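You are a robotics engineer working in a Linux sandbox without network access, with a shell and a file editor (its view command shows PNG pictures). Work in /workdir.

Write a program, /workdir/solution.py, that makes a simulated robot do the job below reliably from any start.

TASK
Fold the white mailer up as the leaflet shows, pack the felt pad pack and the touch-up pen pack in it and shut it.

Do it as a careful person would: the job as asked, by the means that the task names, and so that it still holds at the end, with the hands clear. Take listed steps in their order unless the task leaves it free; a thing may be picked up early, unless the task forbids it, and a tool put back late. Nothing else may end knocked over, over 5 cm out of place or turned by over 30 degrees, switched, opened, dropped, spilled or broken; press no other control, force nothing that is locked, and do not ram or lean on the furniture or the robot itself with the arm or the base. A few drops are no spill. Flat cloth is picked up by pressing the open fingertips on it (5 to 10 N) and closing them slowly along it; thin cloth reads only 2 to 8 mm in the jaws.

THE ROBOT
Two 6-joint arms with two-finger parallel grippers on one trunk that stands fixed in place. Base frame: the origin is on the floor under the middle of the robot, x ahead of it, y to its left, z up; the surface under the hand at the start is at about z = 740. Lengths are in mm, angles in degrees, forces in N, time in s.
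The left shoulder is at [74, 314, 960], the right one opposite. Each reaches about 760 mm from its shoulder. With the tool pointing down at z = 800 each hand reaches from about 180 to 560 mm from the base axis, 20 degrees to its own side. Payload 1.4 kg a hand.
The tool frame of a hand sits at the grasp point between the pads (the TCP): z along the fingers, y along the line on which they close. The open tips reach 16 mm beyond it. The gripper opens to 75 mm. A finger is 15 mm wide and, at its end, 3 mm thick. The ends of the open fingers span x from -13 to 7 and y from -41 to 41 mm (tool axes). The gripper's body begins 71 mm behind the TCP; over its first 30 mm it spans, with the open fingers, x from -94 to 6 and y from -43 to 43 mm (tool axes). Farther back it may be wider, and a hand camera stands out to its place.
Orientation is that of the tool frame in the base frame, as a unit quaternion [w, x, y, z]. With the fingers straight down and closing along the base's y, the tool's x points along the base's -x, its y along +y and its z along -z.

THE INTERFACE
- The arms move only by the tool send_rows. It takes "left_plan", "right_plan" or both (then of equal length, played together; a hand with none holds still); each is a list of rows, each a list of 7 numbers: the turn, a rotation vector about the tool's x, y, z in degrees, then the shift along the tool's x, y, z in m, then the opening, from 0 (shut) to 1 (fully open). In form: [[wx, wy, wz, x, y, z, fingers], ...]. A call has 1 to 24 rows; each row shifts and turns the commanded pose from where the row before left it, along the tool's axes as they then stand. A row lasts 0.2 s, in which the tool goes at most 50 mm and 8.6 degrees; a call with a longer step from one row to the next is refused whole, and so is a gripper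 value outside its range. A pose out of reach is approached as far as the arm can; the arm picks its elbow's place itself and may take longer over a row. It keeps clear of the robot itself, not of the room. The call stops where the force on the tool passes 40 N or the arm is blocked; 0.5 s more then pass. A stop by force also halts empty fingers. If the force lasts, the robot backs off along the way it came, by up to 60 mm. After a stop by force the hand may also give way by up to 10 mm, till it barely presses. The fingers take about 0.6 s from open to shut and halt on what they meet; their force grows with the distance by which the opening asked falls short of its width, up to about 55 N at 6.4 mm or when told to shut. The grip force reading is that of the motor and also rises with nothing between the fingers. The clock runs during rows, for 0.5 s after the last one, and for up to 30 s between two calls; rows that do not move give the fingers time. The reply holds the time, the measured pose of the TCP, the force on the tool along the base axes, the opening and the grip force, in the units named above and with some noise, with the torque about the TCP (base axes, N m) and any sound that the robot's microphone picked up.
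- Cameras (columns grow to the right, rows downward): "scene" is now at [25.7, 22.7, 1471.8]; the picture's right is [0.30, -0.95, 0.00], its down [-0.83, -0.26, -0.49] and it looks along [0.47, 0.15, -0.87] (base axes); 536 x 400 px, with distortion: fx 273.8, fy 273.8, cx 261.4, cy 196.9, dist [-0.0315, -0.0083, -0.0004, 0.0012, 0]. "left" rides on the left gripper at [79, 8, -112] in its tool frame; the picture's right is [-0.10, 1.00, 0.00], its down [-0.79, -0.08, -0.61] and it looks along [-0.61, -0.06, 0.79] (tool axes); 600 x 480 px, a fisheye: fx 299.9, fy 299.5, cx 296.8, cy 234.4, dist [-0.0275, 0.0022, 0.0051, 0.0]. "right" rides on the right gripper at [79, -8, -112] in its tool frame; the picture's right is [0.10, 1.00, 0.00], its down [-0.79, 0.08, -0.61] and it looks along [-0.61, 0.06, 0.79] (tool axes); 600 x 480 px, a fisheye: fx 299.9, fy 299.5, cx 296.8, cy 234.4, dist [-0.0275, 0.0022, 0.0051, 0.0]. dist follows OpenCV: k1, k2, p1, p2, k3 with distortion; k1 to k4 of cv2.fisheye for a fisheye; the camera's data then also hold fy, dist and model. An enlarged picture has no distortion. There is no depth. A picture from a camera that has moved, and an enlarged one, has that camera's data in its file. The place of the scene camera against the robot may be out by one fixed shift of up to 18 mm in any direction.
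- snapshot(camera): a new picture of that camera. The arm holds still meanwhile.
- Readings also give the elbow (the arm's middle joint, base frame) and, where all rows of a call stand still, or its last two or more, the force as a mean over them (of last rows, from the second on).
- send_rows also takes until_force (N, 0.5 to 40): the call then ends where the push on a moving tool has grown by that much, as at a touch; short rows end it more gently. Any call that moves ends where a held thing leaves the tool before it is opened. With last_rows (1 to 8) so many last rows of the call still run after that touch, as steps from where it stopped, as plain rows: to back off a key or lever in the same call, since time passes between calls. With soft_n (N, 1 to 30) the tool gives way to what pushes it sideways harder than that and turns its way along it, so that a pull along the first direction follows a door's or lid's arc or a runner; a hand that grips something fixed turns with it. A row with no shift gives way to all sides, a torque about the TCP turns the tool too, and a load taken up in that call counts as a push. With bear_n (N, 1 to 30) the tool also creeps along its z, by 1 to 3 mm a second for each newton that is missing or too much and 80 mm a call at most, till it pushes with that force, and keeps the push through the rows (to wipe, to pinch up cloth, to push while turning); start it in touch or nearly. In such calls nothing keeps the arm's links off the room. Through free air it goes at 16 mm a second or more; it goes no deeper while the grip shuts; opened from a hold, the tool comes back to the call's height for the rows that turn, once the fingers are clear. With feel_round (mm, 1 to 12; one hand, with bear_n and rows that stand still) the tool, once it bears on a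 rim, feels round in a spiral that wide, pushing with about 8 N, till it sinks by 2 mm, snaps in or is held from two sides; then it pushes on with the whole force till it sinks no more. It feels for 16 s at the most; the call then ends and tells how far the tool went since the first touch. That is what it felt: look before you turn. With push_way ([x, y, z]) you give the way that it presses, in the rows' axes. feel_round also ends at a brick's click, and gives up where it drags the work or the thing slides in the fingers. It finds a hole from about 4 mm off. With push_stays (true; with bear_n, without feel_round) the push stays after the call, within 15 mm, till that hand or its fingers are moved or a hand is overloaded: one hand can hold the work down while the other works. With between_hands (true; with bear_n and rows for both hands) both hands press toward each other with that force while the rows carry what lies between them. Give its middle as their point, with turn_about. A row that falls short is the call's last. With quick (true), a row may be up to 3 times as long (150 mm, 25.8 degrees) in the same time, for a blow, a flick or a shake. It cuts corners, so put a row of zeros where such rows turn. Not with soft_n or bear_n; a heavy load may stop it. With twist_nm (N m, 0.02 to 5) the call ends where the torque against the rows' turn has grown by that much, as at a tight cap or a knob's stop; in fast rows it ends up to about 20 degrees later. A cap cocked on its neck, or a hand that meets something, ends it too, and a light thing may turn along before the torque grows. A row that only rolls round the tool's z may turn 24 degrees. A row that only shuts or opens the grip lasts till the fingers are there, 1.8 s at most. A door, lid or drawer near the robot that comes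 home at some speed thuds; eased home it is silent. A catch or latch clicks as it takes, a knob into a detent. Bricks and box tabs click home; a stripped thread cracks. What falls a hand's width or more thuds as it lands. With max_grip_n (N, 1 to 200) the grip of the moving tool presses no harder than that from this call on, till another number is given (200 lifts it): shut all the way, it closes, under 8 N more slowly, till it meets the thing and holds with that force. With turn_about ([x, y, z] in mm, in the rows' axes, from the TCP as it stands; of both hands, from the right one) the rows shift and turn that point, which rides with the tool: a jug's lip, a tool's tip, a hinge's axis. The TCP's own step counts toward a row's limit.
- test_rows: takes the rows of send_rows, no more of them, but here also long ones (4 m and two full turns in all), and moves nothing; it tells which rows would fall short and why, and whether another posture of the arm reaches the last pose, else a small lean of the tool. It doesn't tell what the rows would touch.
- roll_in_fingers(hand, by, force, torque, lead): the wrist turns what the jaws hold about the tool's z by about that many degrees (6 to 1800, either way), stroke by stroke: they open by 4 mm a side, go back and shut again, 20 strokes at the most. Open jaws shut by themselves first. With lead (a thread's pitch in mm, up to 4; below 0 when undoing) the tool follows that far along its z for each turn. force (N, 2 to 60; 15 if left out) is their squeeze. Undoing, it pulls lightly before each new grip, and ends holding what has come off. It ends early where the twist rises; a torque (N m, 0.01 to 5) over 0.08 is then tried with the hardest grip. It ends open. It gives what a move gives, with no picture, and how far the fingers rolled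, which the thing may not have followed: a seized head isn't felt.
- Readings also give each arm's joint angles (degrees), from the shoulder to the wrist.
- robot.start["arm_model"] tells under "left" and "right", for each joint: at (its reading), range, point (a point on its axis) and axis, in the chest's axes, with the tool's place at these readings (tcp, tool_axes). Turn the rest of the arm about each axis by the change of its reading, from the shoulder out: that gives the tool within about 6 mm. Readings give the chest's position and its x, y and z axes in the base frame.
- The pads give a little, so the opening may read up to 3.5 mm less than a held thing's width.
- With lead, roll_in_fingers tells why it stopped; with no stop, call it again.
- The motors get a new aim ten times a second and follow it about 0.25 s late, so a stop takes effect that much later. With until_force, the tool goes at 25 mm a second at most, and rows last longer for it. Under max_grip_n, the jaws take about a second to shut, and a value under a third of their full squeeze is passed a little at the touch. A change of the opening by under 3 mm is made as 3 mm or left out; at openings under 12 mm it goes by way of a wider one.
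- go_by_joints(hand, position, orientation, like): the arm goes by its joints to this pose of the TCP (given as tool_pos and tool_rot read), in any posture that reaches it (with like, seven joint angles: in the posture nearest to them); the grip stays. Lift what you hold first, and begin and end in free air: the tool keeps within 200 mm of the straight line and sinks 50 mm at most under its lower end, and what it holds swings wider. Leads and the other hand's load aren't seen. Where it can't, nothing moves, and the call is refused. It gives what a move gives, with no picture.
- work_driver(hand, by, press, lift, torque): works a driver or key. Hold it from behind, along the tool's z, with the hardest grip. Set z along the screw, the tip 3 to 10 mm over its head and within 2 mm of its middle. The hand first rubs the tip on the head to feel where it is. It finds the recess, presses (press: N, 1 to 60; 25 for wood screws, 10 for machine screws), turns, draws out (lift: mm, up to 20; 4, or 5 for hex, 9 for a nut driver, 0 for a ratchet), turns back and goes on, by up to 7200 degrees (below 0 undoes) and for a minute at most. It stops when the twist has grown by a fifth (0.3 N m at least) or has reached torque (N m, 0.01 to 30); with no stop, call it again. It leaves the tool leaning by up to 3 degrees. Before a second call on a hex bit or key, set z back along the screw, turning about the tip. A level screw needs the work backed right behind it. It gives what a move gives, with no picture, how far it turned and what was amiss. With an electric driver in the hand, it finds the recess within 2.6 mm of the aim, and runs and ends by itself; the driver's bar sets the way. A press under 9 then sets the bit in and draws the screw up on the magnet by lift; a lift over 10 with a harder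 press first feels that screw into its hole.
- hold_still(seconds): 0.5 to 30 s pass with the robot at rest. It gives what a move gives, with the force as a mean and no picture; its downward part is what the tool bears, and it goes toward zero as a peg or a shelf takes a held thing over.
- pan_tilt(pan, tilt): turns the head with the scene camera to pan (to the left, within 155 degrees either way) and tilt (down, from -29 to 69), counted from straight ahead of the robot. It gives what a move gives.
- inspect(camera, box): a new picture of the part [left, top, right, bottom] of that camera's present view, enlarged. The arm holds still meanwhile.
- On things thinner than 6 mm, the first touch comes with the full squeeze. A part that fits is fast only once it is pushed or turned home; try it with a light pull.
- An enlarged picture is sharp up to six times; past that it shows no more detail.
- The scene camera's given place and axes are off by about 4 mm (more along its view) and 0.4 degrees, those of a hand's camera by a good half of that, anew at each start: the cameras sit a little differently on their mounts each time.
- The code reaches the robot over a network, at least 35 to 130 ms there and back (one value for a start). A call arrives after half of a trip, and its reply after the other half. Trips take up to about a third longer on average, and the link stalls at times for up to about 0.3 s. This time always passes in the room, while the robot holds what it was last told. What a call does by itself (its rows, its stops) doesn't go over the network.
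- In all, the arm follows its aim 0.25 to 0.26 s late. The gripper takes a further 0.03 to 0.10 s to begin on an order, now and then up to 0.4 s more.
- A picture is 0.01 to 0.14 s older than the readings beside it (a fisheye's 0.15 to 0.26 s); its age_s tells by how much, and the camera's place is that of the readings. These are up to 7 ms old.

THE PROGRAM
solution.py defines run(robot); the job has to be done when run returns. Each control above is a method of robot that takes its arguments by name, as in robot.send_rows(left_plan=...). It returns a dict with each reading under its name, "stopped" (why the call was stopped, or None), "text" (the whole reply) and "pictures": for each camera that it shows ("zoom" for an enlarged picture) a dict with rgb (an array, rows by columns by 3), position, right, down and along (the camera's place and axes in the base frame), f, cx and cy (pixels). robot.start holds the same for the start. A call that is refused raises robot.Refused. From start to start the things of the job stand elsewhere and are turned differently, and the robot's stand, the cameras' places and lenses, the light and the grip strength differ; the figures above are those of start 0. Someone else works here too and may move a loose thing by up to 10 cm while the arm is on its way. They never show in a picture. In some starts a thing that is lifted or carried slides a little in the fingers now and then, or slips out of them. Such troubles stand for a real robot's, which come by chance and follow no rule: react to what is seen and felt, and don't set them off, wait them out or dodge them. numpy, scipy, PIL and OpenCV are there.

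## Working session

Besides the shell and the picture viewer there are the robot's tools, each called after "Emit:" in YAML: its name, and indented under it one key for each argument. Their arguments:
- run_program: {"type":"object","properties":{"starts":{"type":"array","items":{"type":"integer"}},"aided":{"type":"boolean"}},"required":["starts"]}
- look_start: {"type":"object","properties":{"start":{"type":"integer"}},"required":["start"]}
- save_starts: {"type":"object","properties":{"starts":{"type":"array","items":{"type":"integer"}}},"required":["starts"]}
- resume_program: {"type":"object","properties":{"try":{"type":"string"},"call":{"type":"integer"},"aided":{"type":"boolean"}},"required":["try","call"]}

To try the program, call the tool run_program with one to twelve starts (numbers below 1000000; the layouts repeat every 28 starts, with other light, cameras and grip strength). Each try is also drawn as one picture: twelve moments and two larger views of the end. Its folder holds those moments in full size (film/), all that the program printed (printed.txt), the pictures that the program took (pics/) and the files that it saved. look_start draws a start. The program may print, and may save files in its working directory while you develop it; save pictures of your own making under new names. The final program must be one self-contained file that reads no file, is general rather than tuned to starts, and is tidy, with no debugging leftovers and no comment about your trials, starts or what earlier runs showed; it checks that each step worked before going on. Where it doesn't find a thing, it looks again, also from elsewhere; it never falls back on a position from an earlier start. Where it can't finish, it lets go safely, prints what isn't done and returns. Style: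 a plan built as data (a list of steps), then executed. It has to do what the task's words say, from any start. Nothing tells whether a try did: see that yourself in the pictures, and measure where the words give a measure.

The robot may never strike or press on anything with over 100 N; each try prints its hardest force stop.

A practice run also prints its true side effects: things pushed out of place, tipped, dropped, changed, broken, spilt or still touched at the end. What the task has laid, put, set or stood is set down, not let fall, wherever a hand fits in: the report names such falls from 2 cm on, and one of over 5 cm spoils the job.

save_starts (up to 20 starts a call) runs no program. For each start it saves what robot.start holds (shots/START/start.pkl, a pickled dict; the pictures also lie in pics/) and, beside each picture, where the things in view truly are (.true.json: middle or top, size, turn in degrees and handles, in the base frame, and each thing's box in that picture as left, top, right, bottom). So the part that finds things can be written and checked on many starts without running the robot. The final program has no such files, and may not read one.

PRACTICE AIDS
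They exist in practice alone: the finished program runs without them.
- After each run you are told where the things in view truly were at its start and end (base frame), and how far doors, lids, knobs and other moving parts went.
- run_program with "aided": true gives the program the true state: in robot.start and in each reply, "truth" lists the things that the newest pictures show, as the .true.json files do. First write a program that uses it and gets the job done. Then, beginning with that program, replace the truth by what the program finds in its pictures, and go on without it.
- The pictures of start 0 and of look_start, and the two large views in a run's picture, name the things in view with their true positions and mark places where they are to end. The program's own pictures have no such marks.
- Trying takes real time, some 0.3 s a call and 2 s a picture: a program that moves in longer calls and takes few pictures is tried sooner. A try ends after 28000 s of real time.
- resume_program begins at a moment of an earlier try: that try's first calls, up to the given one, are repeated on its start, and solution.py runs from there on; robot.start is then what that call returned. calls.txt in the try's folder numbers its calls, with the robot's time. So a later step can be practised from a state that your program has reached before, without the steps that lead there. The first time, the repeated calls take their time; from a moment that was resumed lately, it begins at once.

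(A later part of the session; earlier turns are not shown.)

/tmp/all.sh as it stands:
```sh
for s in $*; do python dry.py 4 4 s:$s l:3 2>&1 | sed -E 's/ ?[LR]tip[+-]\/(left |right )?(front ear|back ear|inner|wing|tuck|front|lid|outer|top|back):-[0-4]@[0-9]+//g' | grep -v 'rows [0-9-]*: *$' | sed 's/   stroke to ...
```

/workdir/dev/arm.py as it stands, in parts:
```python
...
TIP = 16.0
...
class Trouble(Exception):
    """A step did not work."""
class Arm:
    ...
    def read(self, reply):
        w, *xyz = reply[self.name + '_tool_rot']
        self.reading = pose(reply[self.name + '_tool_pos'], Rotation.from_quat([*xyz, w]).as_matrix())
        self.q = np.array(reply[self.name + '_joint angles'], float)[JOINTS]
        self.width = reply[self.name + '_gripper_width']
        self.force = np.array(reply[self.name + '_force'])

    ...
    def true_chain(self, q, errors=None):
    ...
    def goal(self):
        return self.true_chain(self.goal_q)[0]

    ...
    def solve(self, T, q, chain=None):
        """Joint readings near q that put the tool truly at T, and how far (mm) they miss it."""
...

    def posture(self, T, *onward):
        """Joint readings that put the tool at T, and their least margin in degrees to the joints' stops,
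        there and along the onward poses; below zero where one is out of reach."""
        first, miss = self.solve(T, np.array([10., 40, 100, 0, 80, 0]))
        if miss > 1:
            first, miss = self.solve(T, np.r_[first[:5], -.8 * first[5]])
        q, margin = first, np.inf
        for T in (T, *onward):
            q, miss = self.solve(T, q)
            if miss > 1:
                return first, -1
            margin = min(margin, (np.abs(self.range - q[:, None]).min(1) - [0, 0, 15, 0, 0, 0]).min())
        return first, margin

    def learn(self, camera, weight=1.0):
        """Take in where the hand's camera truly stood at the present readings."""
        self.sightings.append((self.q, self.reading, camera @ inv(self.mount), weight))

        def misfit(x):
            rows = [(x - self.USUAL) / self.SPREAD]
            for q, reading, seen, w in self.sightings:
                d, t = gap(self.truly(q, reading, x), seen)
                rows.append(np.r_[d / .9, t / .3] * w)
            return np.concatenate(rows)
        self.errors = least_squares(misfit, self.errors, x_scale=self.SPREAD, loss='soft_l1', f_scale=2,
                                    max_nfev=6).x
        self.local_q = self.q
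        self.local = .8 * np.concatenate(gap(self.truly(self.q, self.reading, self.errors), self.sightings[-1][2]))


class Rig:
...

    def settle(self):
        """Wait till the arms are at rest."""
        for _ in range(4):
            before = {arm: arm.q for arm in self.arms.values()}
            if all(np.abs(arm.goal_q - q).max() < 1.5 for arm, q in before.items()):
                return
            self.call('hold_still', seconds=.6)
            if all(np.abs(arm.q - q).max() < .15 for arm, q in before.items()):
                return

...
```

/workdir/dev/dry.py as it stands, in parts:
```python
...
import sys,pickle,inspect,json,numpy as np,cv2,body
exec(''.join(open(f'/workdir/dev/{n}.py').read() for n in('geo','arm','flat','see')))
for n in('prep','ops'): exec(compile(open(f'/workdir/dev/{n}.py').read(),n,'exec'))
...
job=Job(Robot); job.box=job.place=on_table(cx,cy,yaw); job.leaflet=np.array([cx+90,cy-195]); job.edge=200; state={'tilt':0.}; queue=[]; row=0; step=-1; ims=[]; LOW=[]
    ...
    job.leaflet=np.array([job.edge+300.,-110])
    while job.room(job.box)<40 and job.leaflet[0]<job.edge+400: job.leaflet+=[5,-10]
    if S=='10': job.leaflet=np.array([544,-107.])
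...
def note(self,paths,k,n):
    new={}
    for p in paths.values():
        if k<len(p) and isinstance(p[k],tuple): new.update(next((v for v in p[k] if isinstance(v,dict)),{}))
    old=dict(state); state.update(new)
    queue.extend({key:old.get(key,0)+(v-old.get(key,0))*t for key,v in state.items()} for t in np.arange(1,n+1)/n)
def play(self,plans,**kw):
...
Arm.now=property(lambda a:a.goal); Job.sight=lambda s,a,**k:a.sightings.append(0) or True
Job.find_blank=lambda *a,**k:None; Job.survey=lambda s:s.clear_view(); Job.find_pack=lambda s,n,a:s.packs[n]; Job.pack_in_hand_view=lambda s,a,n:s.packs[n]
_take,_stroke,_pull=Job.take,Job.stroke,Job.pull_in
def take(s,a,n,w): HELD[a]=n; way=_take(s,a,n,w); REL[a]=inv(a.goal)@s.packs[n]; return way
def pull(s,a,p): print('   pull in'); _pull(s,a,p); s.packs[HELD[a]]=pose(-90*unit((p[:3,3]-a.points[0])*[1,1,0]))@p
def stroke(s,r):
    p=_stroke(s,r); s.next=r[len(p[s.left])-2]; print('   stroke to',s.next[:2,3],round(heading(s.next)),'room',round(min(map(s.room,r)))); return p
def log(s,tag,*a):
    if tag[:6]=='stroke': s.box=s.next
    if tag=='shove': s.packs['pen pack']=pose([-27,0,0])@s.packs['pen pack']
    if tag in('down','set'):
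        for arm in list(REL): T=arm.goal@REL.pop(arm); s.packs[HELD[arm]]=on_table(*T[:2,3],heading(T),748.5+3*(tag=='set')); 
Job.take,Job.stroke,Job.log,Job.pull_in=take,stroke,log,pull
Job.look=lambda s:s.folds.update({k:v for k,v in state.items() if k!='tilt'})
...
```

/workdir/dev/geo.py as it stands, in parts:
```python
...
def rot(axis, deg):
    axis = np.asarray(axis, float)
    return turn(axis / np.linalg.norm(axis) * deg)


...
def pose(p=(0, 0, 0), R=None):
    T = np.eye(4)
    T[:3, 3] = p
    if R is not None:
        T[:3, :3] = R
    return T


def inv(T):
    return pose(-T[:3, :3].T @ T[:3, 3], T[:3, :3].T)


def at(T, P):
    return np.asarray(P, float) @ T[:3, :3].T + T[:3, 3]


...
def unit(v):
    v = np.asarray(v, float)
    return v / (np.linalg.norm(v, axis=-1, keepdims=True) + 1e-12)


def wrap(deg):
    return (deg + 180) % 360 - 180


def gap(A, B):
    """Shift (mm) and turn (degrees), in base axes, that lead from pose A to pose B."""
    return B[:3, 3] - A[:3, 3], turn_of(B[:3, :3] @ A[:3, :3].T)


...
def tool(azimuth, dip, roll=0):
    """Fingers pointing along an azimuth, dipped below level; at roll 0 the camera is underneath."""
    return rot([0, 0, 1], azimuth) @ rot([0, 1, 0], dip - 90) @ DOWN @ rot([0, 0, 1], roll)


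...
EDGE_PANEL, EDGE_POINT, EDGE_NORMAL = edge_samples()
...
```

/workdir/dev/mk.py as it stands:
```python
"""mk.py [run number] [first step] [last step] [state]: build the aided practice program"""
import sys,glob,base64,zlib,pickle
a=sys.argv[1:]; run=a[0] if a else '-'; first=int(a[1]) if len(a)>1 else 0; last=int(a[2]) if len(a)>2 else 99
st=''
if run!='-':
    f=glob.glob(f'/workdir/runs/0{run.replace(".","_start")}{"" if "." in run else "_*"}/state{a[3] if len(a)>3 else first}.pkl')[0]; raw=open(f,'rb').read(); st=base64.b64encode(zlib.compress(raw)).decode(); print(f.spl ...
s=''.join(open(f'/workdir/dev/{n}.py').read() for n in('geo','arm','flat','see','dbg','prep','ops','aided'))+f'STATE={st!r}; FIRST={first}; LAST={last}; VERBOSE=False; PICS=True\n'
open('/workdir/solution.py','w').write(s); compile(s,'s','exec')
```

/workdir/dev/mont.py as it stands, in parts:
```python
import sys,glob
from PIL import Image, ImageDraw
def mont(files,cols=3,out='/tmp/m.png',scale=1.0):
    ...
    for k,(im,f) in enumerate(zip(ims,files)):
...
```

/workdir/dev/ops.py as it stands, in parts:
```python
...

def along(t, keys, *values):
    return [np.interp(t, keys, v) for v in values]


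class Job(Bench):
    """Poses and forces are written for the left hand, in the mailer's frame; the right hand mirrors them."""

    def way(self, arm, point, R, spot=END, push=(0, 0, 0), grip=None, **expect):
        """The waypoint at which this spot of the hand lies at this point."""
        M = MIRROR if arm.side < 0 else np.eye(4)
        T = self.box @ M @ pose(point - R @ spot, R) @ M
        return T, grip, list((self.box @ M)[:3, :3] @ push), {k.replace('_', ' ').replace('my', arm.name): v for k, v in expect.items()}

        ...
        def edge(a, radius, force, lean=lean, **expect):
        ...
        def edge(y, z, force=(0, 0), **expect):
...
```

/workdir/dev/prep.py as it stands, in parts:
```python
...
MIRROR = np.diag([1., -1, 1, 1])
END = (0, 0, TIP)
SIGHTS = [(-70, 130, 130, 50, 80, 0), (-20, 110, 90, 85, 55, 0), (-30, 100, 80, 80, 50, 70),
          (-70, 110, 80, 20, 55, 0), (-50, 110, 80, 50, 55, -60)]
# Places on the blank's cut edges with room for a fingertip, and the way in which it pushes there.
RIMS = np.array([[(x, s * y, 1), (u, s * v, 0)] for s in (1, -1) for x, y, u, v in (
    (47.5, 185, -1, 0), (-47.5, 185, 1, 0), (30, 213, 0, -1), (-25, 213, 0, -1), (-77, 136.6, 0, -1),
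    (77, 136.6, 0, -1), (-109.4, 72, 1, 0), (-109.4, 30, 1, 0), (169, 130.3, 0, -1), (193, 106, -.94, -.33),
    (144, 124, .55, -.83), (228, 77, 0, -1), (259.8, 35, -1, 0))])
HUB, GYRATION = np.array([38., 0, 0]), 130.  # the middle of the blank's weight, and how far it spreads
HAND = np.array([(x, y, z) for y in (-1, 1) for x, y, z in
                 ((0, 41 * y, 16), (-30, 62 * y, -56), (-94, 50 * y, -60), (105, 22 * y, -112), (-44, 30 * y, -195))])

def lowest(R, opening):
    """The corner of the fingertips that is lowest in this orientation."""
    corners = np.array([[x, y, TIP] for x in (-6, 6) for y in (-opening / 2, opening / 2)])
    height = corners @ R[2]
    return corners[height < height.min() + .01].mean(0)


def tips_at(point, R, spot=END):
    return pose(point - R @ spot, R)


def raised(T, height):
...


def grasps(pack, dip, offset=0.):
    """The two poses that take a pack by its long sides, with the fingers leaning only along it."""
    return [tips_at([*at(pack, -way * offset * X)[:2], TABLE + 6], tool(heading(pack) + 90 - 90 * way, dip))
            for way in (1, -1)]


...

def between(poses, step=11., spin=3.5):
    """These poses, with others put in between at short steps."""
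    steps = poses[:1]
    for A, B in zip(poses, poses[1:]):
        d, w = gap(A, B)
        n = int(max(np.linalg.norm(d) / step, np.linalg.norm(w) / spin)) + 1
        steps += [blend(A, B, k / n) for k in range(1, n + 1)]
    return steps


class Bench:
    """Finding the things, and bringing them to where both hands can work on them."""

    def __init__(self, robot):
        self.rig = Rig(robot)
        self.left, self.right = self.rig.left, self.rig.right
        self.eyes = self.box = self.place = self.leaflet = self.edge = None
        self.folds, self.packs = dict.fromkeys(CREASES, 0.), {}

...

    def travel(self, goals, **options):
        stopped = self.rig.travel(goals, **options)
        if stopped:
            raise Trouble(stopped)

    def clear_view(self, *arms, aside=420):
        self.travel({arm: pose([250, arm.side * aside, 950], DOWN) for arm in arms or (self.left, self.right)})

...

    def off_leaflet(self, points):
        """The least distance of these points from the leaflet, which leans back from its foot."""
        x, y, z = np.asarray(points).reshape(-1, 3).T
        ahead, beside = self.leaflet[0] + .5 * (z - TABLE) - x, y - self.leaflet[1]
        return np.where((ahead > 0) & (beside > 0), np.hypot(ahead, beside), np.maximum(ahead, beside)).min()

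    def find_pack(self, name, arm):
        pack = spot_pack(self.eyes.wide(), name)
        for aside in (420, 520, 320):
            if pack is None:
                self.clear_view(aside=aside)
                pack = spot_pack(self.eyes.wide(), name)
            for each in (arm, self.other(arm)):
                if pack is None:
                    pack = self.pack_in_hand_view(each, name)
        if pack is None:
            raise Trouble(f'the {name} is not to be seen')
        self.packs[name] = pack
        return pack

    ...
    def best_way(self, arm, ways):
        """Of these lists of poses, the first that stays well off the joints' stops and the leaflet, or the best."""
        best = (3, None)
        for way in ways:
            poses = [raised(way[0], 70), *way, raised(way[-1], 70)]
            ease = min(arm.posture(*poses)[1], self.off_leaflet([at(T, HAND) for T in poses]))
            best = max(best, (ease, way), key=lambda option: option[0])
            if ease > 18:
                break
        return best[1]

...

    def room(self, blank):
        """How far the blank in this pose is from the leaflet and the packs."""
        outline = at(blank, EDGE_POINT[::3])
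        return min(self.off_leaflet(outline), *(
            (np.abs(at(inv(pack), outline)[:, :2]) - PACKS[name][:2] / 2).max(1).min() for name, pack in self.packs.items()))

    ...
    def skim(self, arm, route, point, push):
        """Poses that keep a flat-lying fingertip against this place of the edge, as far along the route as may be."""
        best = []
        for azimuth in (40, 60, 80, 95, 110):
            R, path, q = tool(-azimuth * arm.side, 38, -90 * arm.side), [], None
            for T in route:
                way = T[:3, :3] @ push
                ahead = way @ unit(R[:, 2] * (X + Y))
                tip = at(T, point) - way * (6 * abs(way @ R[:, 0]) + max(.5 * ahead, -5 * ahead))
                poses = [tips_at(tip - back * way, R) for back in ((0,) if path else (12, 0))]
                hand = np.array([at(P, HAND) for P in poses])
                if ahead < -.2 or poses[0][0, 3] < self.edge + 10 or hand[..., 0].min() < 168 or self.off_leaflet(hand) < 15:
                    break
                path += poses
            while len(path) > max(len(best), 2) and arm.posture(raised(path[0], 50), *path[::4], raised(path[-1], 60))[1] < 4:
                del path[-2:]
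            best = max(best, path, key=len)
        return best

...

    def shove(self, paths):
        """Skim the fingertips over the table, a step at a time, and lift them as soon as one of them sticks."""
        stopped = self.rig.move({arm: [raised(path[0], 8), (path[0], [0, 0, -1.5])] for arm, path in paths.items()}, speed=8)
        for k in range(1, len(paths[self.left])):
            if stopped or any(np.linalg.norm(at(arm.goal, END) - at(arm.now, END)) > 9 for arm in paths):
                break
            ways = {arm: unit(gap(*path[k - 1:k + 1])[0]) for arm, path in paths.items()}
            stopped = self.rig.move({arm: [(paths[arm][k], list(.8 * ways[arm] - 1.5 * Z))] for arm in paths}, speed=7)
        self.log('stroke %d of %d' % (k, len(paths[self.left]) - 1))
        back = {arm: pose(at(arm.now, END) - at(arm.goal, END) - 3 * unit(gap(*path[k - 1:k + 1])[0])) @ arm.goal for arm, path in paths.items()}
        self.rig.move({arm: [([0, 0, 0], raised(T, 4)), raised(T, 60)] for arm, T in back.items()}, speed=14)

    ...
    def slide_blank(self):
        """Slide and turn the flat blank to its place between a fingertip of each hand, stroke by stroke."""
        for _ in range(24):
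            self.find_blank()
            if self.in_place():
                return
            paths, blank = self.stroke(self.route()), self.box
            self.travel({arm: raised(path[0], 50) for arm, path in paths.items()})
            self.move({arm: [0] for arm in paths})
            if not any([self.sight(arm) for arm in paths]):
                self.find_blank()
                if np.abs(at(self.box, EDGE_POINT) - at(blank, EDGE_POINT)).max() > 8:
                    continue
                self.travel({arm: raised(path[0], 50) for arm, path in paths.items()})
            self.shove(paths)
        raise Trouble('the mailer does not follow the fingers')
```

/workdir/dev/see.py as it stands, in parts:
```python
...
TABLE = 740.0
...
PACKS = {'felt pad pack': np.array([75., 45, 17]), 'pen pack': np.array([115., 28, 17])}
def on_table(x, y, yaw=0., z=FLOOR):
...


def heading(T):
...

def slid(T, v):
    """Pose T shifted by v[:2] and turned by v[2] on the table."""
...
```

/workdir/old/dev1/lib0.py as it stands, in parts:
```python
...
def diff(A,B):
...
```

```bash
cd /workdir/runs/066_start10; ls film pics | tr '\n' ' '; python /workdir/dev/mont.py 3 0.7 $(ls film/*.png | sed -n '6,12p' | head -6); sed -n 40,60p /workdir/dev/body.py
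```

```text
film: 00_60s.png 01_60s.png 02_60s.png 03_75s.png 04_81s.png 05_81s.png 06_91s.png 07_96s.png 08_102s.png 09_110s.png 10_124s.png 11_124s.png  pics: 057_scene.json 057_scene.png 058_scene.json 058_scene.png 059_zoom.json 059_zoom.png 063_left.json 063_left.png 064_right.json 064_right.png 074_scene.json 074_scene.png 075_zoom.json 075_zoom.png 079_left.json 079_left.png 080_right.json 080_right.png 095_scene.json 095_scene.png 097_scene.json 097_scene.png 098_zoom.json 098_zoom.png 101_zoom.json 101_zoom.png     z=unit(z); y=unit(np.cross(z,x)); return pose(p,np.c_[np.cross(y,z),y,z])
def parts(arm,q,w,chain=None):
    T,ax,pt=(chain or arm.true_chain)(q); s=arm.side; out=[]
    for sg in(1,-1):
        F=T@pose([0,sg*w/2,0])
        out+=[(n+'+-'[sg<0],h,F) for n,h in zip(('tip','finger','carriage'),FING[sg])]
    out+=[('body',BODY,T),('motor',MOT,T),('lug',LUG,T),('cam',CAM[s],T),('stalk',STALK[s],T)]
    W=at(T,[-44,0,-166]); F=frame(W,pt[4]-W,pt[3]-W)
    out+=[('m5',M5,F),('bracket',BR,F),('j4',J4,F)]
    d=pt[3]-pt[2]; d-=ax[2]*(d@ax[2]); up=unit(np.cross(ax[2],d)); up*=np.sign(up@(pt[2]-pt[1])); e=pt[3]-d+up*60
    for n,a,b,r in(('fore',pt[3],e,36),('upper',pt[2],pt[1],45)): out.append((n,bar(np.linalg.norm(b-a),r),frame(a,b-a)))
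    return out
def slab(name):
    o=PANELS[name][3]; o=o.astype('f4')
    lo,hi=o.min(0),o.max(0); G=np.array([(x,y) for x in np.arange(lo[0]+1,hi[0],5) for y in np.arange(lo[1]+1,hi[1],5) if cv2.pointPolygonTest(o,(float(x),float(y)),False)>0]).reshape(-1,2)
    E=np.concatenate([a+(b-a)*np.arange(int(np.linalg.norm(a-b)/2)+1)[:,None]/(int(np.linalg.norm(a-b)/2)+1) for a,b in zip(o,np.roll(o,-1,0))])
    P=np.r_[G,E]; return np.c_[P,np.zeros(len(P))],Hull(np.r_[np.c_[o,np.full(len(o),1.5)],np.c_[o,np.full(len(o),-1.5)]].astype(float))
SLAB={n:slab(n) for n in PANELS}
def vs_box(ps,B,folds,lim=25):
    out={}
    for n,T in panel_poses(B,folds).items():
```

View /tmp/m.png

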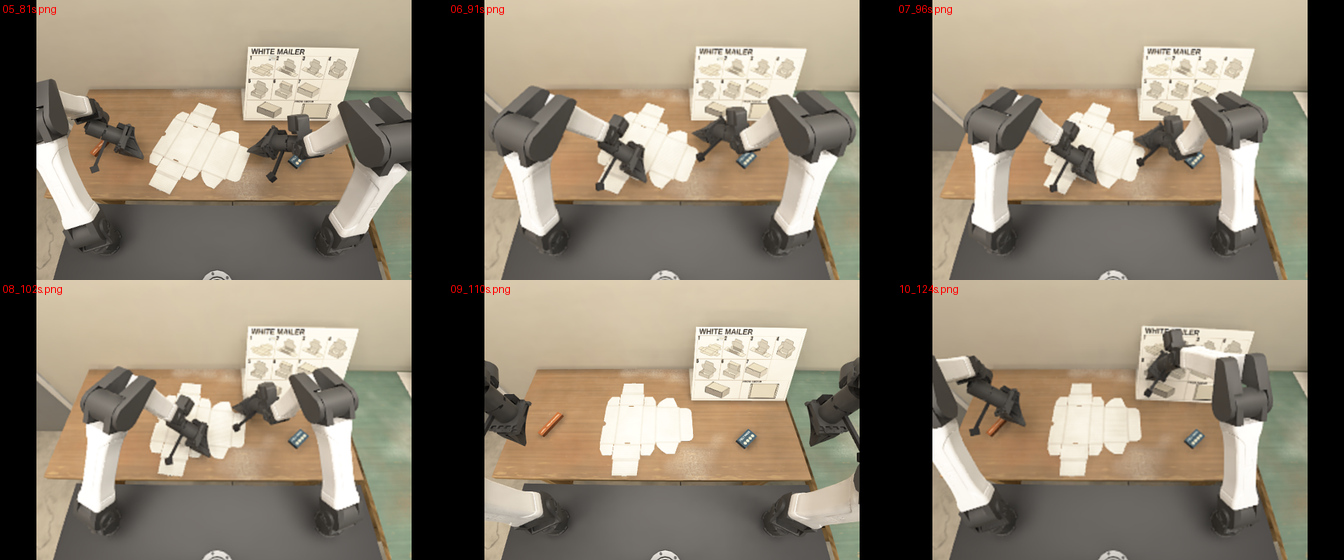

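```bash
cd /workdir/dev; python - <<'E'
s=open('arm.py').read()
a=s.index("    def posture(self"); b=s.index("    def learn(")
s=s[:a]+'''    def postures(self, poses):
        """Joint readings that take the tool through these poses, as far as they are within reach."""
        q, miss = self.solve(poses[0], np.array([10., 40, 100, 0, 80, 0]))
        if miss > 1:
            q = np.r_[q[:5], -.8 * q[5]]
        for T in poses:
            q, miss = self.solve(T, q)
            if miss > 1:
                return
            yield q

    def margin(self, q):
        """Degrees to the nearest stop of a joint, or to a stretched elbow."""
        return (np.abs(self.range - q[:, None]).min(1) - [0, 0, 15, 0, 0, 0]).min()

'''+s[b:]
a=s.index("    def travel(self"); b=s.index("    def settle(")
s=s[:a]+'''    def travel(self, routes, **options):
        """Go through free air by the joints, which never runs into their stops.
        routes: for each moving arm a list of joint readings."""
        plans = {}
        for arm, route in routes.items():
            corners = np.array([arm.goal_q, *route])
            rows = np.r_[0, np.abs(np.diff(corners, axis=0) / [3, 3, 3.5, 5, 5, 6]).max(1).cumsum()]
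            plans[arm] = corners, rows
        n = int(max(rows[-1] for _, rows in plans.values())) + 1
        self.note({}, 0, n)
        return self.play({arm: [(np.array(along(rows[-1] * k / n, rows, *corners.T)), arm.grip, np.zeros(3))
                                for k in range(1, n + 1)] for arm, (corners, rows) in plans.items()}, **options)

'''+s[b:]
open('arm.py','w').write(s)
s=open('ops.py').read()
a=s.index("def along("); b=s.index("class Job")
al=s[a:b]; s=s[:a]+s[b:]; open('ops.py','w').write(s)
s=open('geo.py').read(); s=s.replace("def gap(",'''def along(t, keys, *values):
    """Each list of values, interpolated at t."""
    return [np.interp(t, keys, v) for v in values]


def gap('''); open('geo.py','w').write(s)
s=open('prep.py').read()
a=s.index("    def travel(self"); b=s.index("    def clear_view(")
s=s[:a]+'''    def clearance(self, arm, q):
        """How far the hand and forearm are from the leaflet in this posture."""
        T, _, points = arm.true_chain(q)
        return min(self.off_leaflet(at(T, HAND)), self.off_leaflet([points[2:5].mean(0), *points[2:5]]) - 45)

    def ease(self, arm, poses):
        """The least margin to the joints' stops (degrees) and the leaflet (mm) at these poses; -1 if out of reach."""
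        margins = [min(arm.margin(q), self.clearance(arm, q) - 10) for q in arm.postures(poses)]
        return min(margins) if len(margins) == len(poses) else -1

    def free_route(self, arm, goal):
        """Joint readings through which the arm gets to this pose, if need be by way of places nearer the robot."""
        drawn = [pose([min(T[0, 3], 390), T[1, 3], max(T[2, 3], 860)], T[:3, :3]) for T in (arm.goal, goal)]
        first, second, end = ([*arm.postures([T])] for T in (*drawn, goal))
        if not end:
            raise Trouble(f'the {arm.name} arm does not reach {goal[:3, 3].round()}')

        def room(route):
            steps = [q for a, b in zip([arm.goal_q, *route], route) for q in np.linspace(a, b, 12)]
            return [min(self.clearance(arm, q), at(arm.true_chain(q)[0], HAND)[:, 2].min() - TABLE) for q in steps]
        for route in (end, second + end, first + end, first + second + end):
            rooms = room(route)
            if min(rooms) > min(30, rooms[0] - 4, rooms[-1] - 4):
                return route
        raise Trouble(f'the {arm.name} arm finds no free way')

    def travel(self, goals, **options):
        stopped = self.rig.travel({arm: self.free_route(arm, T) for arm, T in goals.items()}, **options)
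        if stopped:
            raise Trouble(stopped)

'''+s[b:]
s=s.replace("""            poses = [raised(way[0], 70), *way, raised(way[-1], 70)]
            ease = min(arm.posture(*poses)[1], self.off_leaflet([at(T, HAND) for T in poses]))
""","""            ease = self.ease(arm, [raised(way[0], 70), *way, raised(way[-1], 70)])
""")
s=s.replace("arm.posture(raised(path[0], 50), *path[::4], raised(path[-1], 60))[1] < 4","self.ease(arm, [raised(path[0], 50), *path[::5], raised(path[-1], 60)]) < 4")
s=s.replace("self.eyes = self.box = self.place = self.leaflet = self.edge = None","self.eyes = self.box = self.place = self.edge = None\n        self.leaflet = np.array([490., -100])")
open('prep.py','w').write(s)
s=open('dry.py').read()
s=s.replace("if tag[:6]=='stroke': s.box=s.next","if tag[:6]=='stroke': s.box=s.next; s.clear_view()")
open('dry.py','w').write(s)
E
grep -n "posture(" *.py | grep -v postures; bash /tmp/all.sh 0 1 2 3 4 5 6 > /tmp/a.txt & bash /tmp/all.sh 7 8 9 10 11 12 13 > /tmp/b.txt; wait; cat /tmp/a.txt /tmp/b.txt | grep .
```

```text
START 0 edge 310.0 leaflet [ 710. -310.] place [440. 20.] [440. 20.] 0r 36 p366 rows 240-265: Rtip-/table:-7@243 
START 1 edge 302.0 leaflet [ 617. -140.] place [440. 55.] [505. 110.] -128r 30 [482. 118.] -90r 30 [477. 118.] -83r 30 p366 rows 392-422: Rcarriage-/leaflet:-16@398 [471. 116.] -73r 30 [464. 114.] -62r 30 [444. 80.] 0r 30 [440. 55.] 0r 65
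START 2 edge 246.0 leaflet [ 646. -310.] place [440. 20.] [447. 80.] -58r 102 [440. 20.] 0r 114
START 3 edge 260.0 leaflet [ 600. -190.] place [440. 20.] [440. 20.] 0r 44
START 4 edge 196.0 leaflet [ 496. -110.] place [396. 85.]TROUBLE the mailer lies out of reach ['prep358', 'prep333']
START 5 edge 304.0 leaflet [ 604. -110.] place [440. 85.] pull in [421. 49.] 64r 27 [440. 85.] 0r 26
START 6 edge 302.0 leaflet [ 632. -170.] place [440. 25.] [440. 25.] 0r 43
START 7 edge 310.0 leaflet [ 620. -130.] place [440. 65.] [480. 112.] -109r 29TROUBLE the mailer lies out of reach ['prep358', 'prep333']
START 8 edge 262.0 leaflet [ 597. -180.] place [440. 20.] [440. 20.] 0r 44
START 9 edge 262.0 leaflet [ 662. -310.] place [440. 20.] [413. 7.] 65r 69 [440. 20.] 0r 107
START 10 edge 198.0 leaflet [ 544. -107.] place [440. 88.] [434. 155.] -112r 31 [419. 158.] -88r 31 [404. 154.] -64r 31 p366 rows 307-335: Rcarriage-/leaflet:-31@315 [382. 120.] 0r 31 [440. 88.] 0r 58
START 11 edge 240.0 leaflet [ 585. -200.] place [440. 20.] [440. 20.] 0r 46
START 12 edge 248.0 leaflet [ 578. -170.] place [440. 25.] [431. 30.] -7r 40 [440. 25.] 0r 50 p359 rows 255-282: lJ4 margin 4 p360 rows 283-283: lJ4 margin 4
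START 13 edge 268.0 leaflet [ 578. -130.] place [440. 65.] [440. 65.] 0r 41
```

```bash
cd /workdir/dev; python - <<'E'
s=open('dry.py').read()
s=s.replace("if tag[:6]=='stroke': s.box=s.next; s.clear_view()","if tag[:6]=='stroke': s.box=s.next")
s=s.replace("Job.find_blank=lambda *a,**k:None;","Job.find_blank=lambda s,*a,**k:s.clear_view();")
open('dry.py','w').write(s)
E
cat > /tmp/d.py <<'E'
import sys; A=sys.argv[1:]; sys.argv=['dry.py','1','0','s:'+A[0]]; sys.path.insert(0,'/workdir/dev')
exec(open('/workdir/dev/dry.py').read())
if A[1:]: job.box=on_table(*map(float,A[1:]))
job.packs={'felt pad pack':on_table(420,-380,40,748.5),'pen pack':on_table(420,485,70,748.5)}
r=job.route(); print([(T[:2,3].round(),round(heading(T))) for T in r[:12:3]],len(r))
for p,d in RIMS:
    n=[len(job.skim(a,r,p,d)) for a in(job.left,job.right)]
    print(p[:2],at(job.box,p)[:2],job.box[:2,:2]@d[:2]*10,round(np.cross(p-HUB,d)[2]),n,end='\n' if p[1]<0 else '   |  ') if max(n)>2 else 0
E
python /tmp/d.py 4 & python /tmp/d.py 7 480 112 -109 > /tmp/b.txt; wait; cat /tmp/b.txt
```

```text
START 4 edge 196.0 leaflet [ 496. -110.] place [396.  85.]
[(array([335.,  17.]), 114), (array([358.,  37.]), 114), (array([381.,  58.]), 114), (array([405.,  78.]), 114)] 53
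[-109.   72.] [ 314. -112.] [-4.  9.] -72 [0, 14]   |  [-109.   30.] [352. -95.] [-4.  9.] -30 [0, 14]   |  [  48. -185.] [485. 136.] [ 4. -9.] -185 [42, 0]
[  30. -213.] [517. 131.] [-9. -4.] -8 [16, 1]
[ -25. -213.] [540.  81.] [-9. -4.] -63 [16, 2]
[ -77. -137.] [491.   2.] [-9. -4.] -115 [22, 0]
[  77. -137.] [428. 143.] [-9. -4.] 39 [22, 1]
[-109.  -72.] [445. -54.] [-4.  9.] 72 [0, 7]
[-109.  -30.] [407. -71.] [-4.  9.] 30 [0, 13]
[ 169. -130.] [385. 224.] [-9. -4.] 131 [20, 2]
[ 193. -106.] [353. 236.] [  1. -10.] -48 [37, 0]
[ 144. -124.] [390. 199.] [-10.   2.] 156 [11, 10]
[228. -77.] [313. 257.] [-9. -4.] 190 [22, 3]
[260. -35.] [261. 269.] [ 4. -9.] -35 [10, 0]
START 7 edge 310.0 leaflet [ 620. -130.] place [440.  65.]
[(array([480., 112.]), -109), (array([474., 114.]), -99), (array([467., 115.]), -89), (array([461., 114.]), -78)] 35
[-48. 185.] [670.  97.] [-3. -9.] -185 [36, 0]   |  [-109.   72.] [584. 192.] [-3. -9.] -72 [32, 0]   |  [-109.   30.] [544. 206.] [-3. -9.] -30 [31, 0]   |  [193. 106.] [ 517. -105.] [-0. 10.] 48 [0, 11]   |  [144. 124.] [550. -65.] [-10.  -2.] -156 [4, 0]   |  [228.  77.] [ 479. -129.] [-9.  3.] -190 [2, 5]   |  [260.  35.] [ 429. -145.] [3. 9.] 35 [0, 16]   |  [ -77. -137.] [376. 229.] [ 9. -3.] -115 [8, 8]
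[-109.  -72.] [448. 239.] [-3. -9.] 72 [18, 0]
[-109.  -30.] [487. 225.] [-3. -9.] 30 [26, 0]
[228. -77.] [333. -79.] [ 9. -3.] 190 [5, 0]
[260. -35.] [ 362. -122.] [3. 9.] -35 [0, 18]
```

```bash
cd /workdir/dev; cat > /tmp/d.py <<'E'
import sys; sys.argv=['dry.py','1','0']; sys.path.insert(0,'/workdir/dev')
exec(open('/workdir/dev/dry.py').read())
a=job.left; print(a.range.T, a.points[0]+a.chest[:3,3])
S=(a.points[0]+a.chest[:3,3]); print('rel az:',*[f'{v:3d}' for v in range(-90,61,10)])
for r in range(120,621,30):
    row=[]
    for rel in range(-90,61,10):
        R=tool(-20+rel,38,-90); W=S[:2]+r*rot(Z,-20)[:2,0]; T=tips_at([0,0,742.4],R); T[:2,3]+=W-at(T,[-44,0,-166])[:2]
        qs=list(a.postures([T,raised(T,60)])); m=min(map(a.margin,qs)) if len(qs)==2 else -1
        row.append(f'{m:3.0f}' if m>=0 else '  .')
    print(f'{r:6d} ',*row)
E
python /tmp/d.py
```

```text
[[-148.  -88.    2.  -88.    2. -118.]
 [ 173.  118.  175.   88.  178.  118.]] [ 60. 300. 919.]
rel az: -90 -80 -70 -60 -50 -40 -30 -20 -10   0  10  20  30  40  50  60
   120    .   .   .   .   .   .   .   .   .   .   .   .   .   .   .   .
   150    .   .   .   .   .   .   .   .   .   .   .   .   .   .   .   .
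   180    3   .   .   .   .   .   .   .   .   .   .   .   .   .   .   .
   210   11   7   4   2   .   .   .   .   .   .   .   .   .   .   .   .
   240   18  14  11   9   7   6   5   4   4   4   4   4   5   1   .   .
   270   26  22  18  16  14  13  12  12  11  11  11  12   8   1   .   .
   300   34  29  26  24  22  20  20  19  19  19  19  15   8   1   .   .
   330   36  37  34  31  29  28  27  27  27  26  22  15   8   1   .   .
   360   36  37  40  39  37  36  35  35  34  28  22  15   8   1   .   .
   390   36  37  40  45  46  45  44  41  34  28  22  15   8   1   .   .
   420   36  37  40  45  51  53  48  41  34  28  22  15   8   1   .   .
   450   36  37  40  45  51  55  48  41  34  28  22  15   8   1   .   .
   480   36  37  40  45  51  55  48  41  34  28  22  15   8   1   .   .
   510   27  37  40  45  51  53  48  41  34  28  22  15   8   1   .   .
   540    .  18  30  36  40  42  44  41  34  28  22  15   8   1   .   .
   570    .   .   .   9  18  22  24  26  26  27  22  15   8   1   .   .
   600    .   .   .   .   .   .   .   .   .   .   .   .   .   .   .   .
```

```bash
cd /workdir/dev; cat > push.py <<'E'


# ---------------------------------------------------------------- pushing the flat blank about
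END = (0, 0, TIP)
HAND = np.array([(x, y, z) for y in (-1, 1) for x, y, z in ((0, 41 * y, 16), (-30, 62 * y, -56), (-94, 50 * y, -60),
                                                            (105, 22 * y, -112), (-44, 30 * y, -195))])
# Places on the cut edges with room for a fingertip, and the way in which it pushes there.
RIMS = np.array([[(x, s * y), (u, s * v)] for s in (1, -1) for x, y, u, v in (
    (47.5, 185, -1, 0), (-47.5, 185, 1, 0), (30, 213, 0, -1), (-25, 213, 0, -1), (-77, 136.6, 0, -1),
    (77, 136.6, 0, -1), (-109.4, 72, 1, 0), (-109.4, 30, 1, 0), (169, 130.3, 0, -1), (193, 106, -.94, -.33),
    (144, 124, .55, -.83), (228, 77, 0, -1), (259.8, 35, -1, 0))]) @ np.eye(2, 3)
HUB, GYRATION = np.array([38., 0, 0]), 130.  # the middle of the blank's weight, and how far that spreads


def tips_at(point, R, spot=END):
    return pose(point - R @ spot, R)


def raised(T, height):
    return pose([0, 0, height]) @ T


def off_leaflet(leaflet, points):
    """The least distance of these points from the leaflet, which leans back from its near left corner."""
    x, y, z = np.moveaxis(np.asarray(points), -1, 0)
    ahead, beside = leaflet[0] + .5 * (z - TABLE) - x, y - leaflet[1]
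    return np.where((ahead > 0) & (beside > 0), np.hypot(ahead, beside), np.maximum(ahead, beside)).min(-1)


def twist_between(A, B):
    """The slide (mm) and turn (mm at the radius of gyration) of the blank's hub from pose A to pose B."""
    T = inv(A @ pose(HUB)) @ B @ pose(HUB)
    return np.array([*T[:2, 3], np.radians(heading(T)) * GYRATION])


def push_misfits(twist):
    """For each two places on the edge, how far pushes there fall short of moving the blank this way."""
    cones = [[(*f[:2], np.cross(point - HUB, f)[2] / GYRATION) for f in push + np.cross([[0, 0, -.5], [0, 0, .5]], push)]
             for point, push in RIMS]
    misfit = np.ones((len(RIMS),) * 2)
    for i, j in itertools.combinations(range(len(RIMS)), 2):
        line = unit(RIMS[j, 0] - RIMS[i, 0])
        if min(line @ RIMS[i, 1], -line @ RIMS[j, 1]) < .65:  # else the two fingers would jam the card
            misfit[i, j] = misfit[j, i] = nnls(np.r_[np.array(cones[i] + cones[j]).T, .06 * np.eye(4)],
                                               np.r_[unit(twist), 0, 0, 0, 0])[1]
    return misfit


class Pusher:
    """Plans strokes in which a flat-lying fingertip of each hand pushes the blank by its edges."""
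    STEP, STEPS = 8., 20

    def __init__(self, arms, edge, leaflet, packs):
        self.arms, self.edge, self.leaflet, self.packs = arms, edge, leaflet, packs
        twists = [unit(t) * self.STEP for t in itertools.product((-1, 0, 1), (-1, 0, 1), (-2, -1, 0, 1, 2))
                  if any(t) and (any(t[:2]) or abs(t[2]) < 2)]
        self.routes = np.array([self.route(twist, self.STEPS) for twist in twists])
        self.misfits = np.array([push_misfits(twist) for twist in twists])
        self.turns = {arm: [tool(-azimuth * arm.side, 38, -90 * arm.side) for azimuth in (40, 60, 80, 100)] for arm in arms}
        self.charts = {arm: [self.chart(arm, R) for R in self.turns[arm]] for arm in arms}

    def route(self, twist, n):
        """The blank's poses, from the one that it has, after each of n steps by this twist."""
        step = pose(HUB) @ on_table(*twist[:2], np.degrees(twist[2] / GYRATION), 0) @ pose(-HUB)
        return np.array([np.linalg.matrix_power(step, min(k, n)) for k in range(self.STEPS + 1)])

    def chart(self, arm, R):
        """Where on the table, in cells of 5 mm, the fingertip can lie in this orientation."""
        tips = np.stack(np.broadcast_arrays(*np.ogrid[0:900:5, -600:600:5], TABLE), -1)
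        hand = tips[..., None, :] + (HAND - END) @ R.T
        x, y, _ = np.moveaxis(tips + R @ [-44, 0, -182] - arm.points[0], -1, 0)
        reach, swing = np.hypot(x, y), arm.side * wrap(np.degrees(np.arctan2(R[1, 2], R[0, 2]) - np.arctan2(y, x)))
        return ((reach > 250) & (reach < np.interp(swing, [-120, -60, -20], [455, 530, 555])) & (swing > -120) & (swing < 25)
                & (tips[..., 0] > self.edge + 8) & (hand[..., 0].min(-1) > 168) & (off_leaflet(self.leaflet, hand) > 20))

    def room(self, blanks):
        """How far the blank in these poses is from the leaflet, the packs, the robot and the table's edge."""
        outline = np.einsum('...ij,nj->...ni', blanks[..., :3, :3], EDGE_POINT[::6]) + blanks[..., None, :3, 3]
        packs = [(np.abs(at(inv(T), outline)[..., :2]) - PACKS[name][:2] / 2).max(-1).min(-1) for name, T in self.packs.items()]
        return np.min([off_leaflet(self.leaflet, outline), *packs, outline[..., 0].min(-1) - 110,
                       (blanks @ [*HUB, 1])[..., 0] - self.edge - 60], axis=0)

    def tips(self, routes, R):
        """Where the fingertip is when it touches each place on the edge, led by where it is first set down."""
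        points, ways = (np.einsum('...ij,nj->...ni', routes[..., :3, :3], RIMS[:, k]) for k in (0, 1))
        ahead = ways @ unit(R[:, 2] * (X + Y))
        tips = points + routes[..., None, :3, 3] + Z - ways * (6 * np.abs(ways @ R[:, 0]) + .5 * ahead)[..., None]
        return np.concatenate([(tips - 12 * ways)[:, :1], tips], 1), np.concatenate([ahead[:, :1], ahead], 1) > -.2

    def strokes(self, blank, goal, enough):
        """For each way to move the blank: its poses, how well it is pushed, and each hand's orientation and places."""
        routes, misfits, twist = blank @ self.routes, self.misfits, twist_between(blank, goal)
        n = int(np.linalg.norm(twist) / self.STEP) + 1
        if n <= self.STEPS and abs(twist[2]) < GYRATION:
            twist = np.r_[(rot(Z, -np.degrees(twist[2] / GYRATION) * (n - 1) / n / 2) @ (twist * (X + Y)))[:2], twist[2]]
            routes, misfits = np.r_[routes, [blank @ self.route(twist / n, n)]], np.r_[misfits, [push_misfits(twist)]]
        hands, m = [], np.arange(len(routes))[:, None]
        for arm in self.arms:
            tips, free = map(np.array, zip(*(self.tips(routes, R) for R in self.turns[arm])))
            cells = np.clip(((tips[..., :2] + [0, 600]) / 5).round().astype(int), 0, [179, 239])
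            free &= [chart[cell[..., 0], cell[..., 1]] for chart, cell in zip(self.charts[arm], cells)]
            turn_ = free.cumprod(2).sum(2).argmax(0)
            pick = turn_, m, slice(None), np.arange(len(RIMS))
            hands.append((turn_, tips[pick], free[pick]))
        (_, left, left_free), (_, right, right_free) = hands
        free = left_free[:, :, None] & right_free[:, None] & (left[:, :, None, :, 1] > right[:, None, :, :, 1] + 50)
        free[..., 1:] &= (self.room(routes) > enough)[:, None, None]
        steps = (np.logical_and.accumulate(free, -1).sum(-1) - 2) * (misfits < .25)
        for k, score in enumerate(steps * (1 - misfits) ** 3):
            pair = np.unravel_index(score.argmax(), score.shape)
            if steps[k][pair] > 0:
                yield routes[k, :steps[k][pair] + 1], misfits[k][pair], {
                    arm: (self.turns[arm][turn_[k, i]], tips[k, i]) for arm, (turn_, tips, _), i in zip(self.arms, hands, pair)}

    def plan(self, blank, goal):
        """Each hand's poses for the first of the fewest strokes that lead the blank to the goal."""
        def left_over(T):
            return np.linalg.norm(twist_between(T, goal))
        enough = min(25, self.room(blank) - 2, self.room(goal) - 2)
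        queue, seen, best = [(0, 0, 0, blank, None)], set(), (np.inf, None)
        count = itertools.count(1)
        while queue and len(seen) < 150 and best[0] > 3:
            _, _, cost, T, first = heapq.heappop(queue)
            cell = tuple(np.round(twist_between(goal, T) / 20))
            if first:
                best = min(best, (left_over(T), first), key=lambda option: option[0])
            if cell in seen or best[0] <= 3:
                continue
            seen.add(cell)
            for route, misfit, hands in self.strokes(T, goal, enough):
                for n in {len(route) - 1, 1 + int(np.argmin([left_over(end) for end in route[1:]]))}:
                    stroke = first or {arm: [tips_at(tip, R) for tip in tips[:n + 2]] for arm, (R, tips) in hands.items()}
                    spent, rest = cost + 1 + 3 * misfit + n / 40, left_over(route[n])
                    heapq.heappush(queue, (spent + (rest > 3) + rest / 40, next(count), spent, route[n], stroke))
        if best[1] is None:
            raise Trouble('the mailer lies out of reach')
        return best[1]
E
python - <<'E'
s=open('prep.py').read()
a=s.index("END = (0, 0, TIP)"); s=s.replace("END = (0, 0, TIP)\n","")
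a=s.index("# Places on the blank's cut edges"); b=s.index("\n\ndef lowest"); s=s[:a]+s[b:]
a=s.index("def tips_at"); b=s.index("def grasps"); s=s[:a]+s[b:]
a=s.index("def between("); b=s.index("class Bench"); s=s[:a]+s[b:]
a=s.index("    def off_leaflet"); b=s.index("    def find_pack"); s=s[:a]+s[b:]
s=s.replace("self.off_leaflet(","off_leaflet(self.leaflet, ")
a=s.index("    def room(self"); b=s.index("    def shove("); s=s[:a]+s[b:]
s=s.replace("        for _ in range(24):\n","        pusher = Pusher((self.left, self.right), self.edge, self.leaflet, self.packs)\n        for _ in range(24):\n")
s=s.replace("self.stroke(self.route()), self.box","pusher.plan(self.box, self.place), self.box")
open('prep.py','w').write(s)
s=open('geo.py').read(); open('geo.py','w').write('import heapq\n'+s)
s=open('mk.py').read().replace("'dbg','prep'","'dbg','push','prep'"); open('mk.py','w').write(s)
s=open('dry.py').read().replace("'flat','see')","'flat','see','push')")
s=s.replace("while job.room(job.box)<40","while off_leaflet(job.leaflet,at(job.box,EDGE_POINT))<40")
s=s.replace("Job.take,Job.stroke,Job.pull_in","Job.take,Pusher.plan,Job.pull_in").replace("Job.take,Job.stroke,Job.log","Job.take,Pusher.plan,Job.log")
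a=s.index("def stroke(s,r)"); b=s.index("def log(")
s=s[:a]+'''def stroke(s,B,G):
    import time; t=time.time(); p=_stroke(s,B,G); n=len(p[job.left])-2
    job.next=next(r[n] for r,m,h in s.strokes(B,G,min(25,s.room(B)-2,s.room(G)-2)) if len(r)>n and all(np.allclose(tips_at(h[a][1][n+1],h[a][0]),p[a][-1]) for a in p))
    print('   stroke to',job.next[:2,3],round(heading(job.next)),'e%d'%min(job.ease(a,[raised(q[0],50),*q,raised(q[-1],60)]) for a,q in p.items()),'%.0fs'%(time.time()-t)); return p
'''+s[b:]
open('dry.py','w').write(s)
E
bash /tmp/all.sh 0 1 2 3 4 5 6 > /tmp/a.txt & bash /tmp/all.sh 7 8 9 10 11 12 13 > /tmp/b.txt; wait; cat /tmp/a.txt /tmp/b.txt | grep .
```

```text
START 0 edge 310.0 leaflet [ 610. -110.] place [440. 85.] [440. 85.] 0 e9 0s
START 1 edge 302.0 leaflet [ 617. -140.] place [440. 55.] [500. 129.] -93 e17 1s [522. 136.] -43 e14 0s [442. 56.] 0 e19 0s
START 2 edge 246.0 leaflet [ 551. -120.] place [440. 75.] [474. 161.] -95 e19 1s [490. 164.] -60 e11 1s [475. 117.] -37 e16 0s [440. 75.] 0 e14 0s
START 3 edge 260.0 leaflet [ 600. -190.] place [440. 20.] [493. -44.] 10 e8 1s [440. 20.] 0 e14 0s
START 4 edge 196.0 leaflet [ 496. -110.] place [396. 85.] [391. 113.] 73 e29 1s p269 rows 157-158: Rtip-/floor:-3@157 p269 rows 159-160: Rtip-/floor:-3@160 p269 rows 163-164: Rtip-/floor:-3@163 p269 rows 171-172: Rtip-/floor:-3@172 p269 rows 177-178: Rtip-/floor:-3@177 [454. 140.] 16 e26 1s p269 rows 260-262: Rtip-/floor:-3@262 p269 rows 263-265: Rtip-/floor:-3@264 p269 rows 266-268: Rtip-/floor:-3@267 p269 rows 269-271: Rtip-/floor:-3@269 p269 rows 272-274: Rtip-/floor:-3@272 p269 rows 275-277: Rtip-/floor:-3@275 p269 rows 278-280: Rtip-/floor:-3@278 p269 rows 281-283: Rtip-/floor:-3@282 p269 rows 284-286: Rtip-/floor:-3@286 p269 rows 287-289: Rtip-/floor:-3@289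 p269 rows 293-295: Rtip-/flo
START 5 edge 304.0 leaflet [ 604. -110.] place [440. 85.] pull in [417. 50.] 66 e14 1s [450. 123.] 3 e18 0s [440. 85.] 0 e8 0s
START 6 edge 302.0 leaflet [ 632. -170.] place [440. 25.] [440. 25.] 0 e14 0s
START 7 edge 310.0 leaflet [ 620. -130.] place [440. 65.] [402. 144.] -84 e23 0s [431. 114.] -49 e20 0s p269 rows 339-341: Ltip+/floor:-3@341 [439. 66.] 0 e16 0s
START 8 edge 262.0 leaflet [ 597. -180.] place [440. 20.] [440. 20.] 0 e14 0s
START 9 edge 262.0 leaflet [ 562. -110.] place [440. 85.] [424. 96.] 66 e12 1s p269 rows 238-239: Rtip-/floor:-3@239 [453. 167.] 7 e15 0s [440. 85.] 0 e8 0s
START 10 edge 198.0 leaflet [ 544. -107.] place [440. 88.] [429. 143.] -102 e23 1s [362. 137.] -64 e9 1s [376. 148.] -26 e16 0s [407. 112.] -12 e19 0s [440. 88.] 0 e17 0s
START 11 edge 240.0 leaflet [ 585. -200.] place [440. 20.] [440. 20.] 0 e14 0s
START 12 edge 248.0 leaflet [ 578. -170.] place [440. 25.] [440. 25.] 0 e18 0s
START 13 edge 268.0 leaflet [ 578. -130.] place [440. 65.] [440. 65.] 0 e15 0s
```

```bash
cd /workdir/dev; cat > /tmp/d.py <<'E'
import sys; seed=int(sys.argv[1]); sys.argv=['dry.py','1','0']; sys.path.insert(0,'/workdir/dev')
exec(open('/workdir/dev/dry.py').read())
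rng=np.random.default_rng(seed); out=[]
while len(out)<30:
    edge=rng.uniform(190,315); leaf=np.array([edge+rng.uniform(300,370),rng.uniform(-230,-105)]); B=on_table(edge+rng.uniform(130,250),rng.uniform(-90,130),rng.uniform(0,360))
    O=at(B,EDGE_POINT)
    if off_leaflet(leaf,O)<15 or O[:,0].min()<edge-40: continue
    G=on_table(np.median([edge+128,440,leaf[0]-100]),max(20,leaf[1]+195))
    packs={n:on_table(G[0,3]-20,s*min(485,max(s*G[1,3]+405,(O[:,1]*s).max()+65)),rng.uniform(0,180),748.5) for n,s in(('pen pack',1),('felt pad pack',-1))}
    s=Pusher((job.left,job.right),edge,leaf,packs); B0=B; e=99
    for k in range(12):
        d,w=gap(B,G)
        if np.linalg.norm(d)<9 and abs(w[2])<2.5: break
        try: p=_stroke(s,B,G)
        except Trouble: k=99; break
        n=len(p[job.left])-2
        B=next(r[n] for r,m,h in s.strokes(B,G,min(25,s.room(B)-2,s.room(G)-2)) if len(r)>n and all(np.allclose(tips_at(h[a][1][n+1],h[a][0]),p[a][-1]) for a in p))
        B=slid(B,rng.normal(0,1,3)*[3,3,1.2]); job.leaflet=leaf
        e=min(e,*[job.ease(a,[raised(q[0],50),*q[::4],raised(q[-1],60)]) for a,q in p.items()])
    out.append(k)
    if k>7 or e<3: print('edge',round(edge),'leaf',leaf,'from',B0[:2,3],round(heading(B0)),'now',B[:2,3],round(heading(B)),'goal',G[:2,3],k,round(e))
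print(out)
E
python /tmp/d.py 1 > /tmp/a.txt & python /tmp/d.py 2; wait; cat /tmp/a.txt; python mk.py 59 4 6
```

```text
[1, 6, 2, 2, 3, 3, 2, 3, 3, 3, 2, 3, 3, 1, 3, 1, 2, 3, 4, 3, 1, 2, 2, 1, 1, 5, 2, 2, 4, 5]
edge 224 leaf [ 525. -149.] from [441.  94.] 101 now [427.  47.] 1 goal [425.  46.] 3 -11
edge 253 leaf [ 569. -218.] from [492.  76.] 64 now [438.  18.] -2 goal [440.  20.] 2 -6
[3, 3, 2, 3, 3, 3, 3, 4, 3, 2, 4, 2, 4, 1, 2, 3, 3, 4, 4, 2, 2, 2, 3, 3, 3, 1, 2, 3, 1, 3]
059_start10 call 45
```

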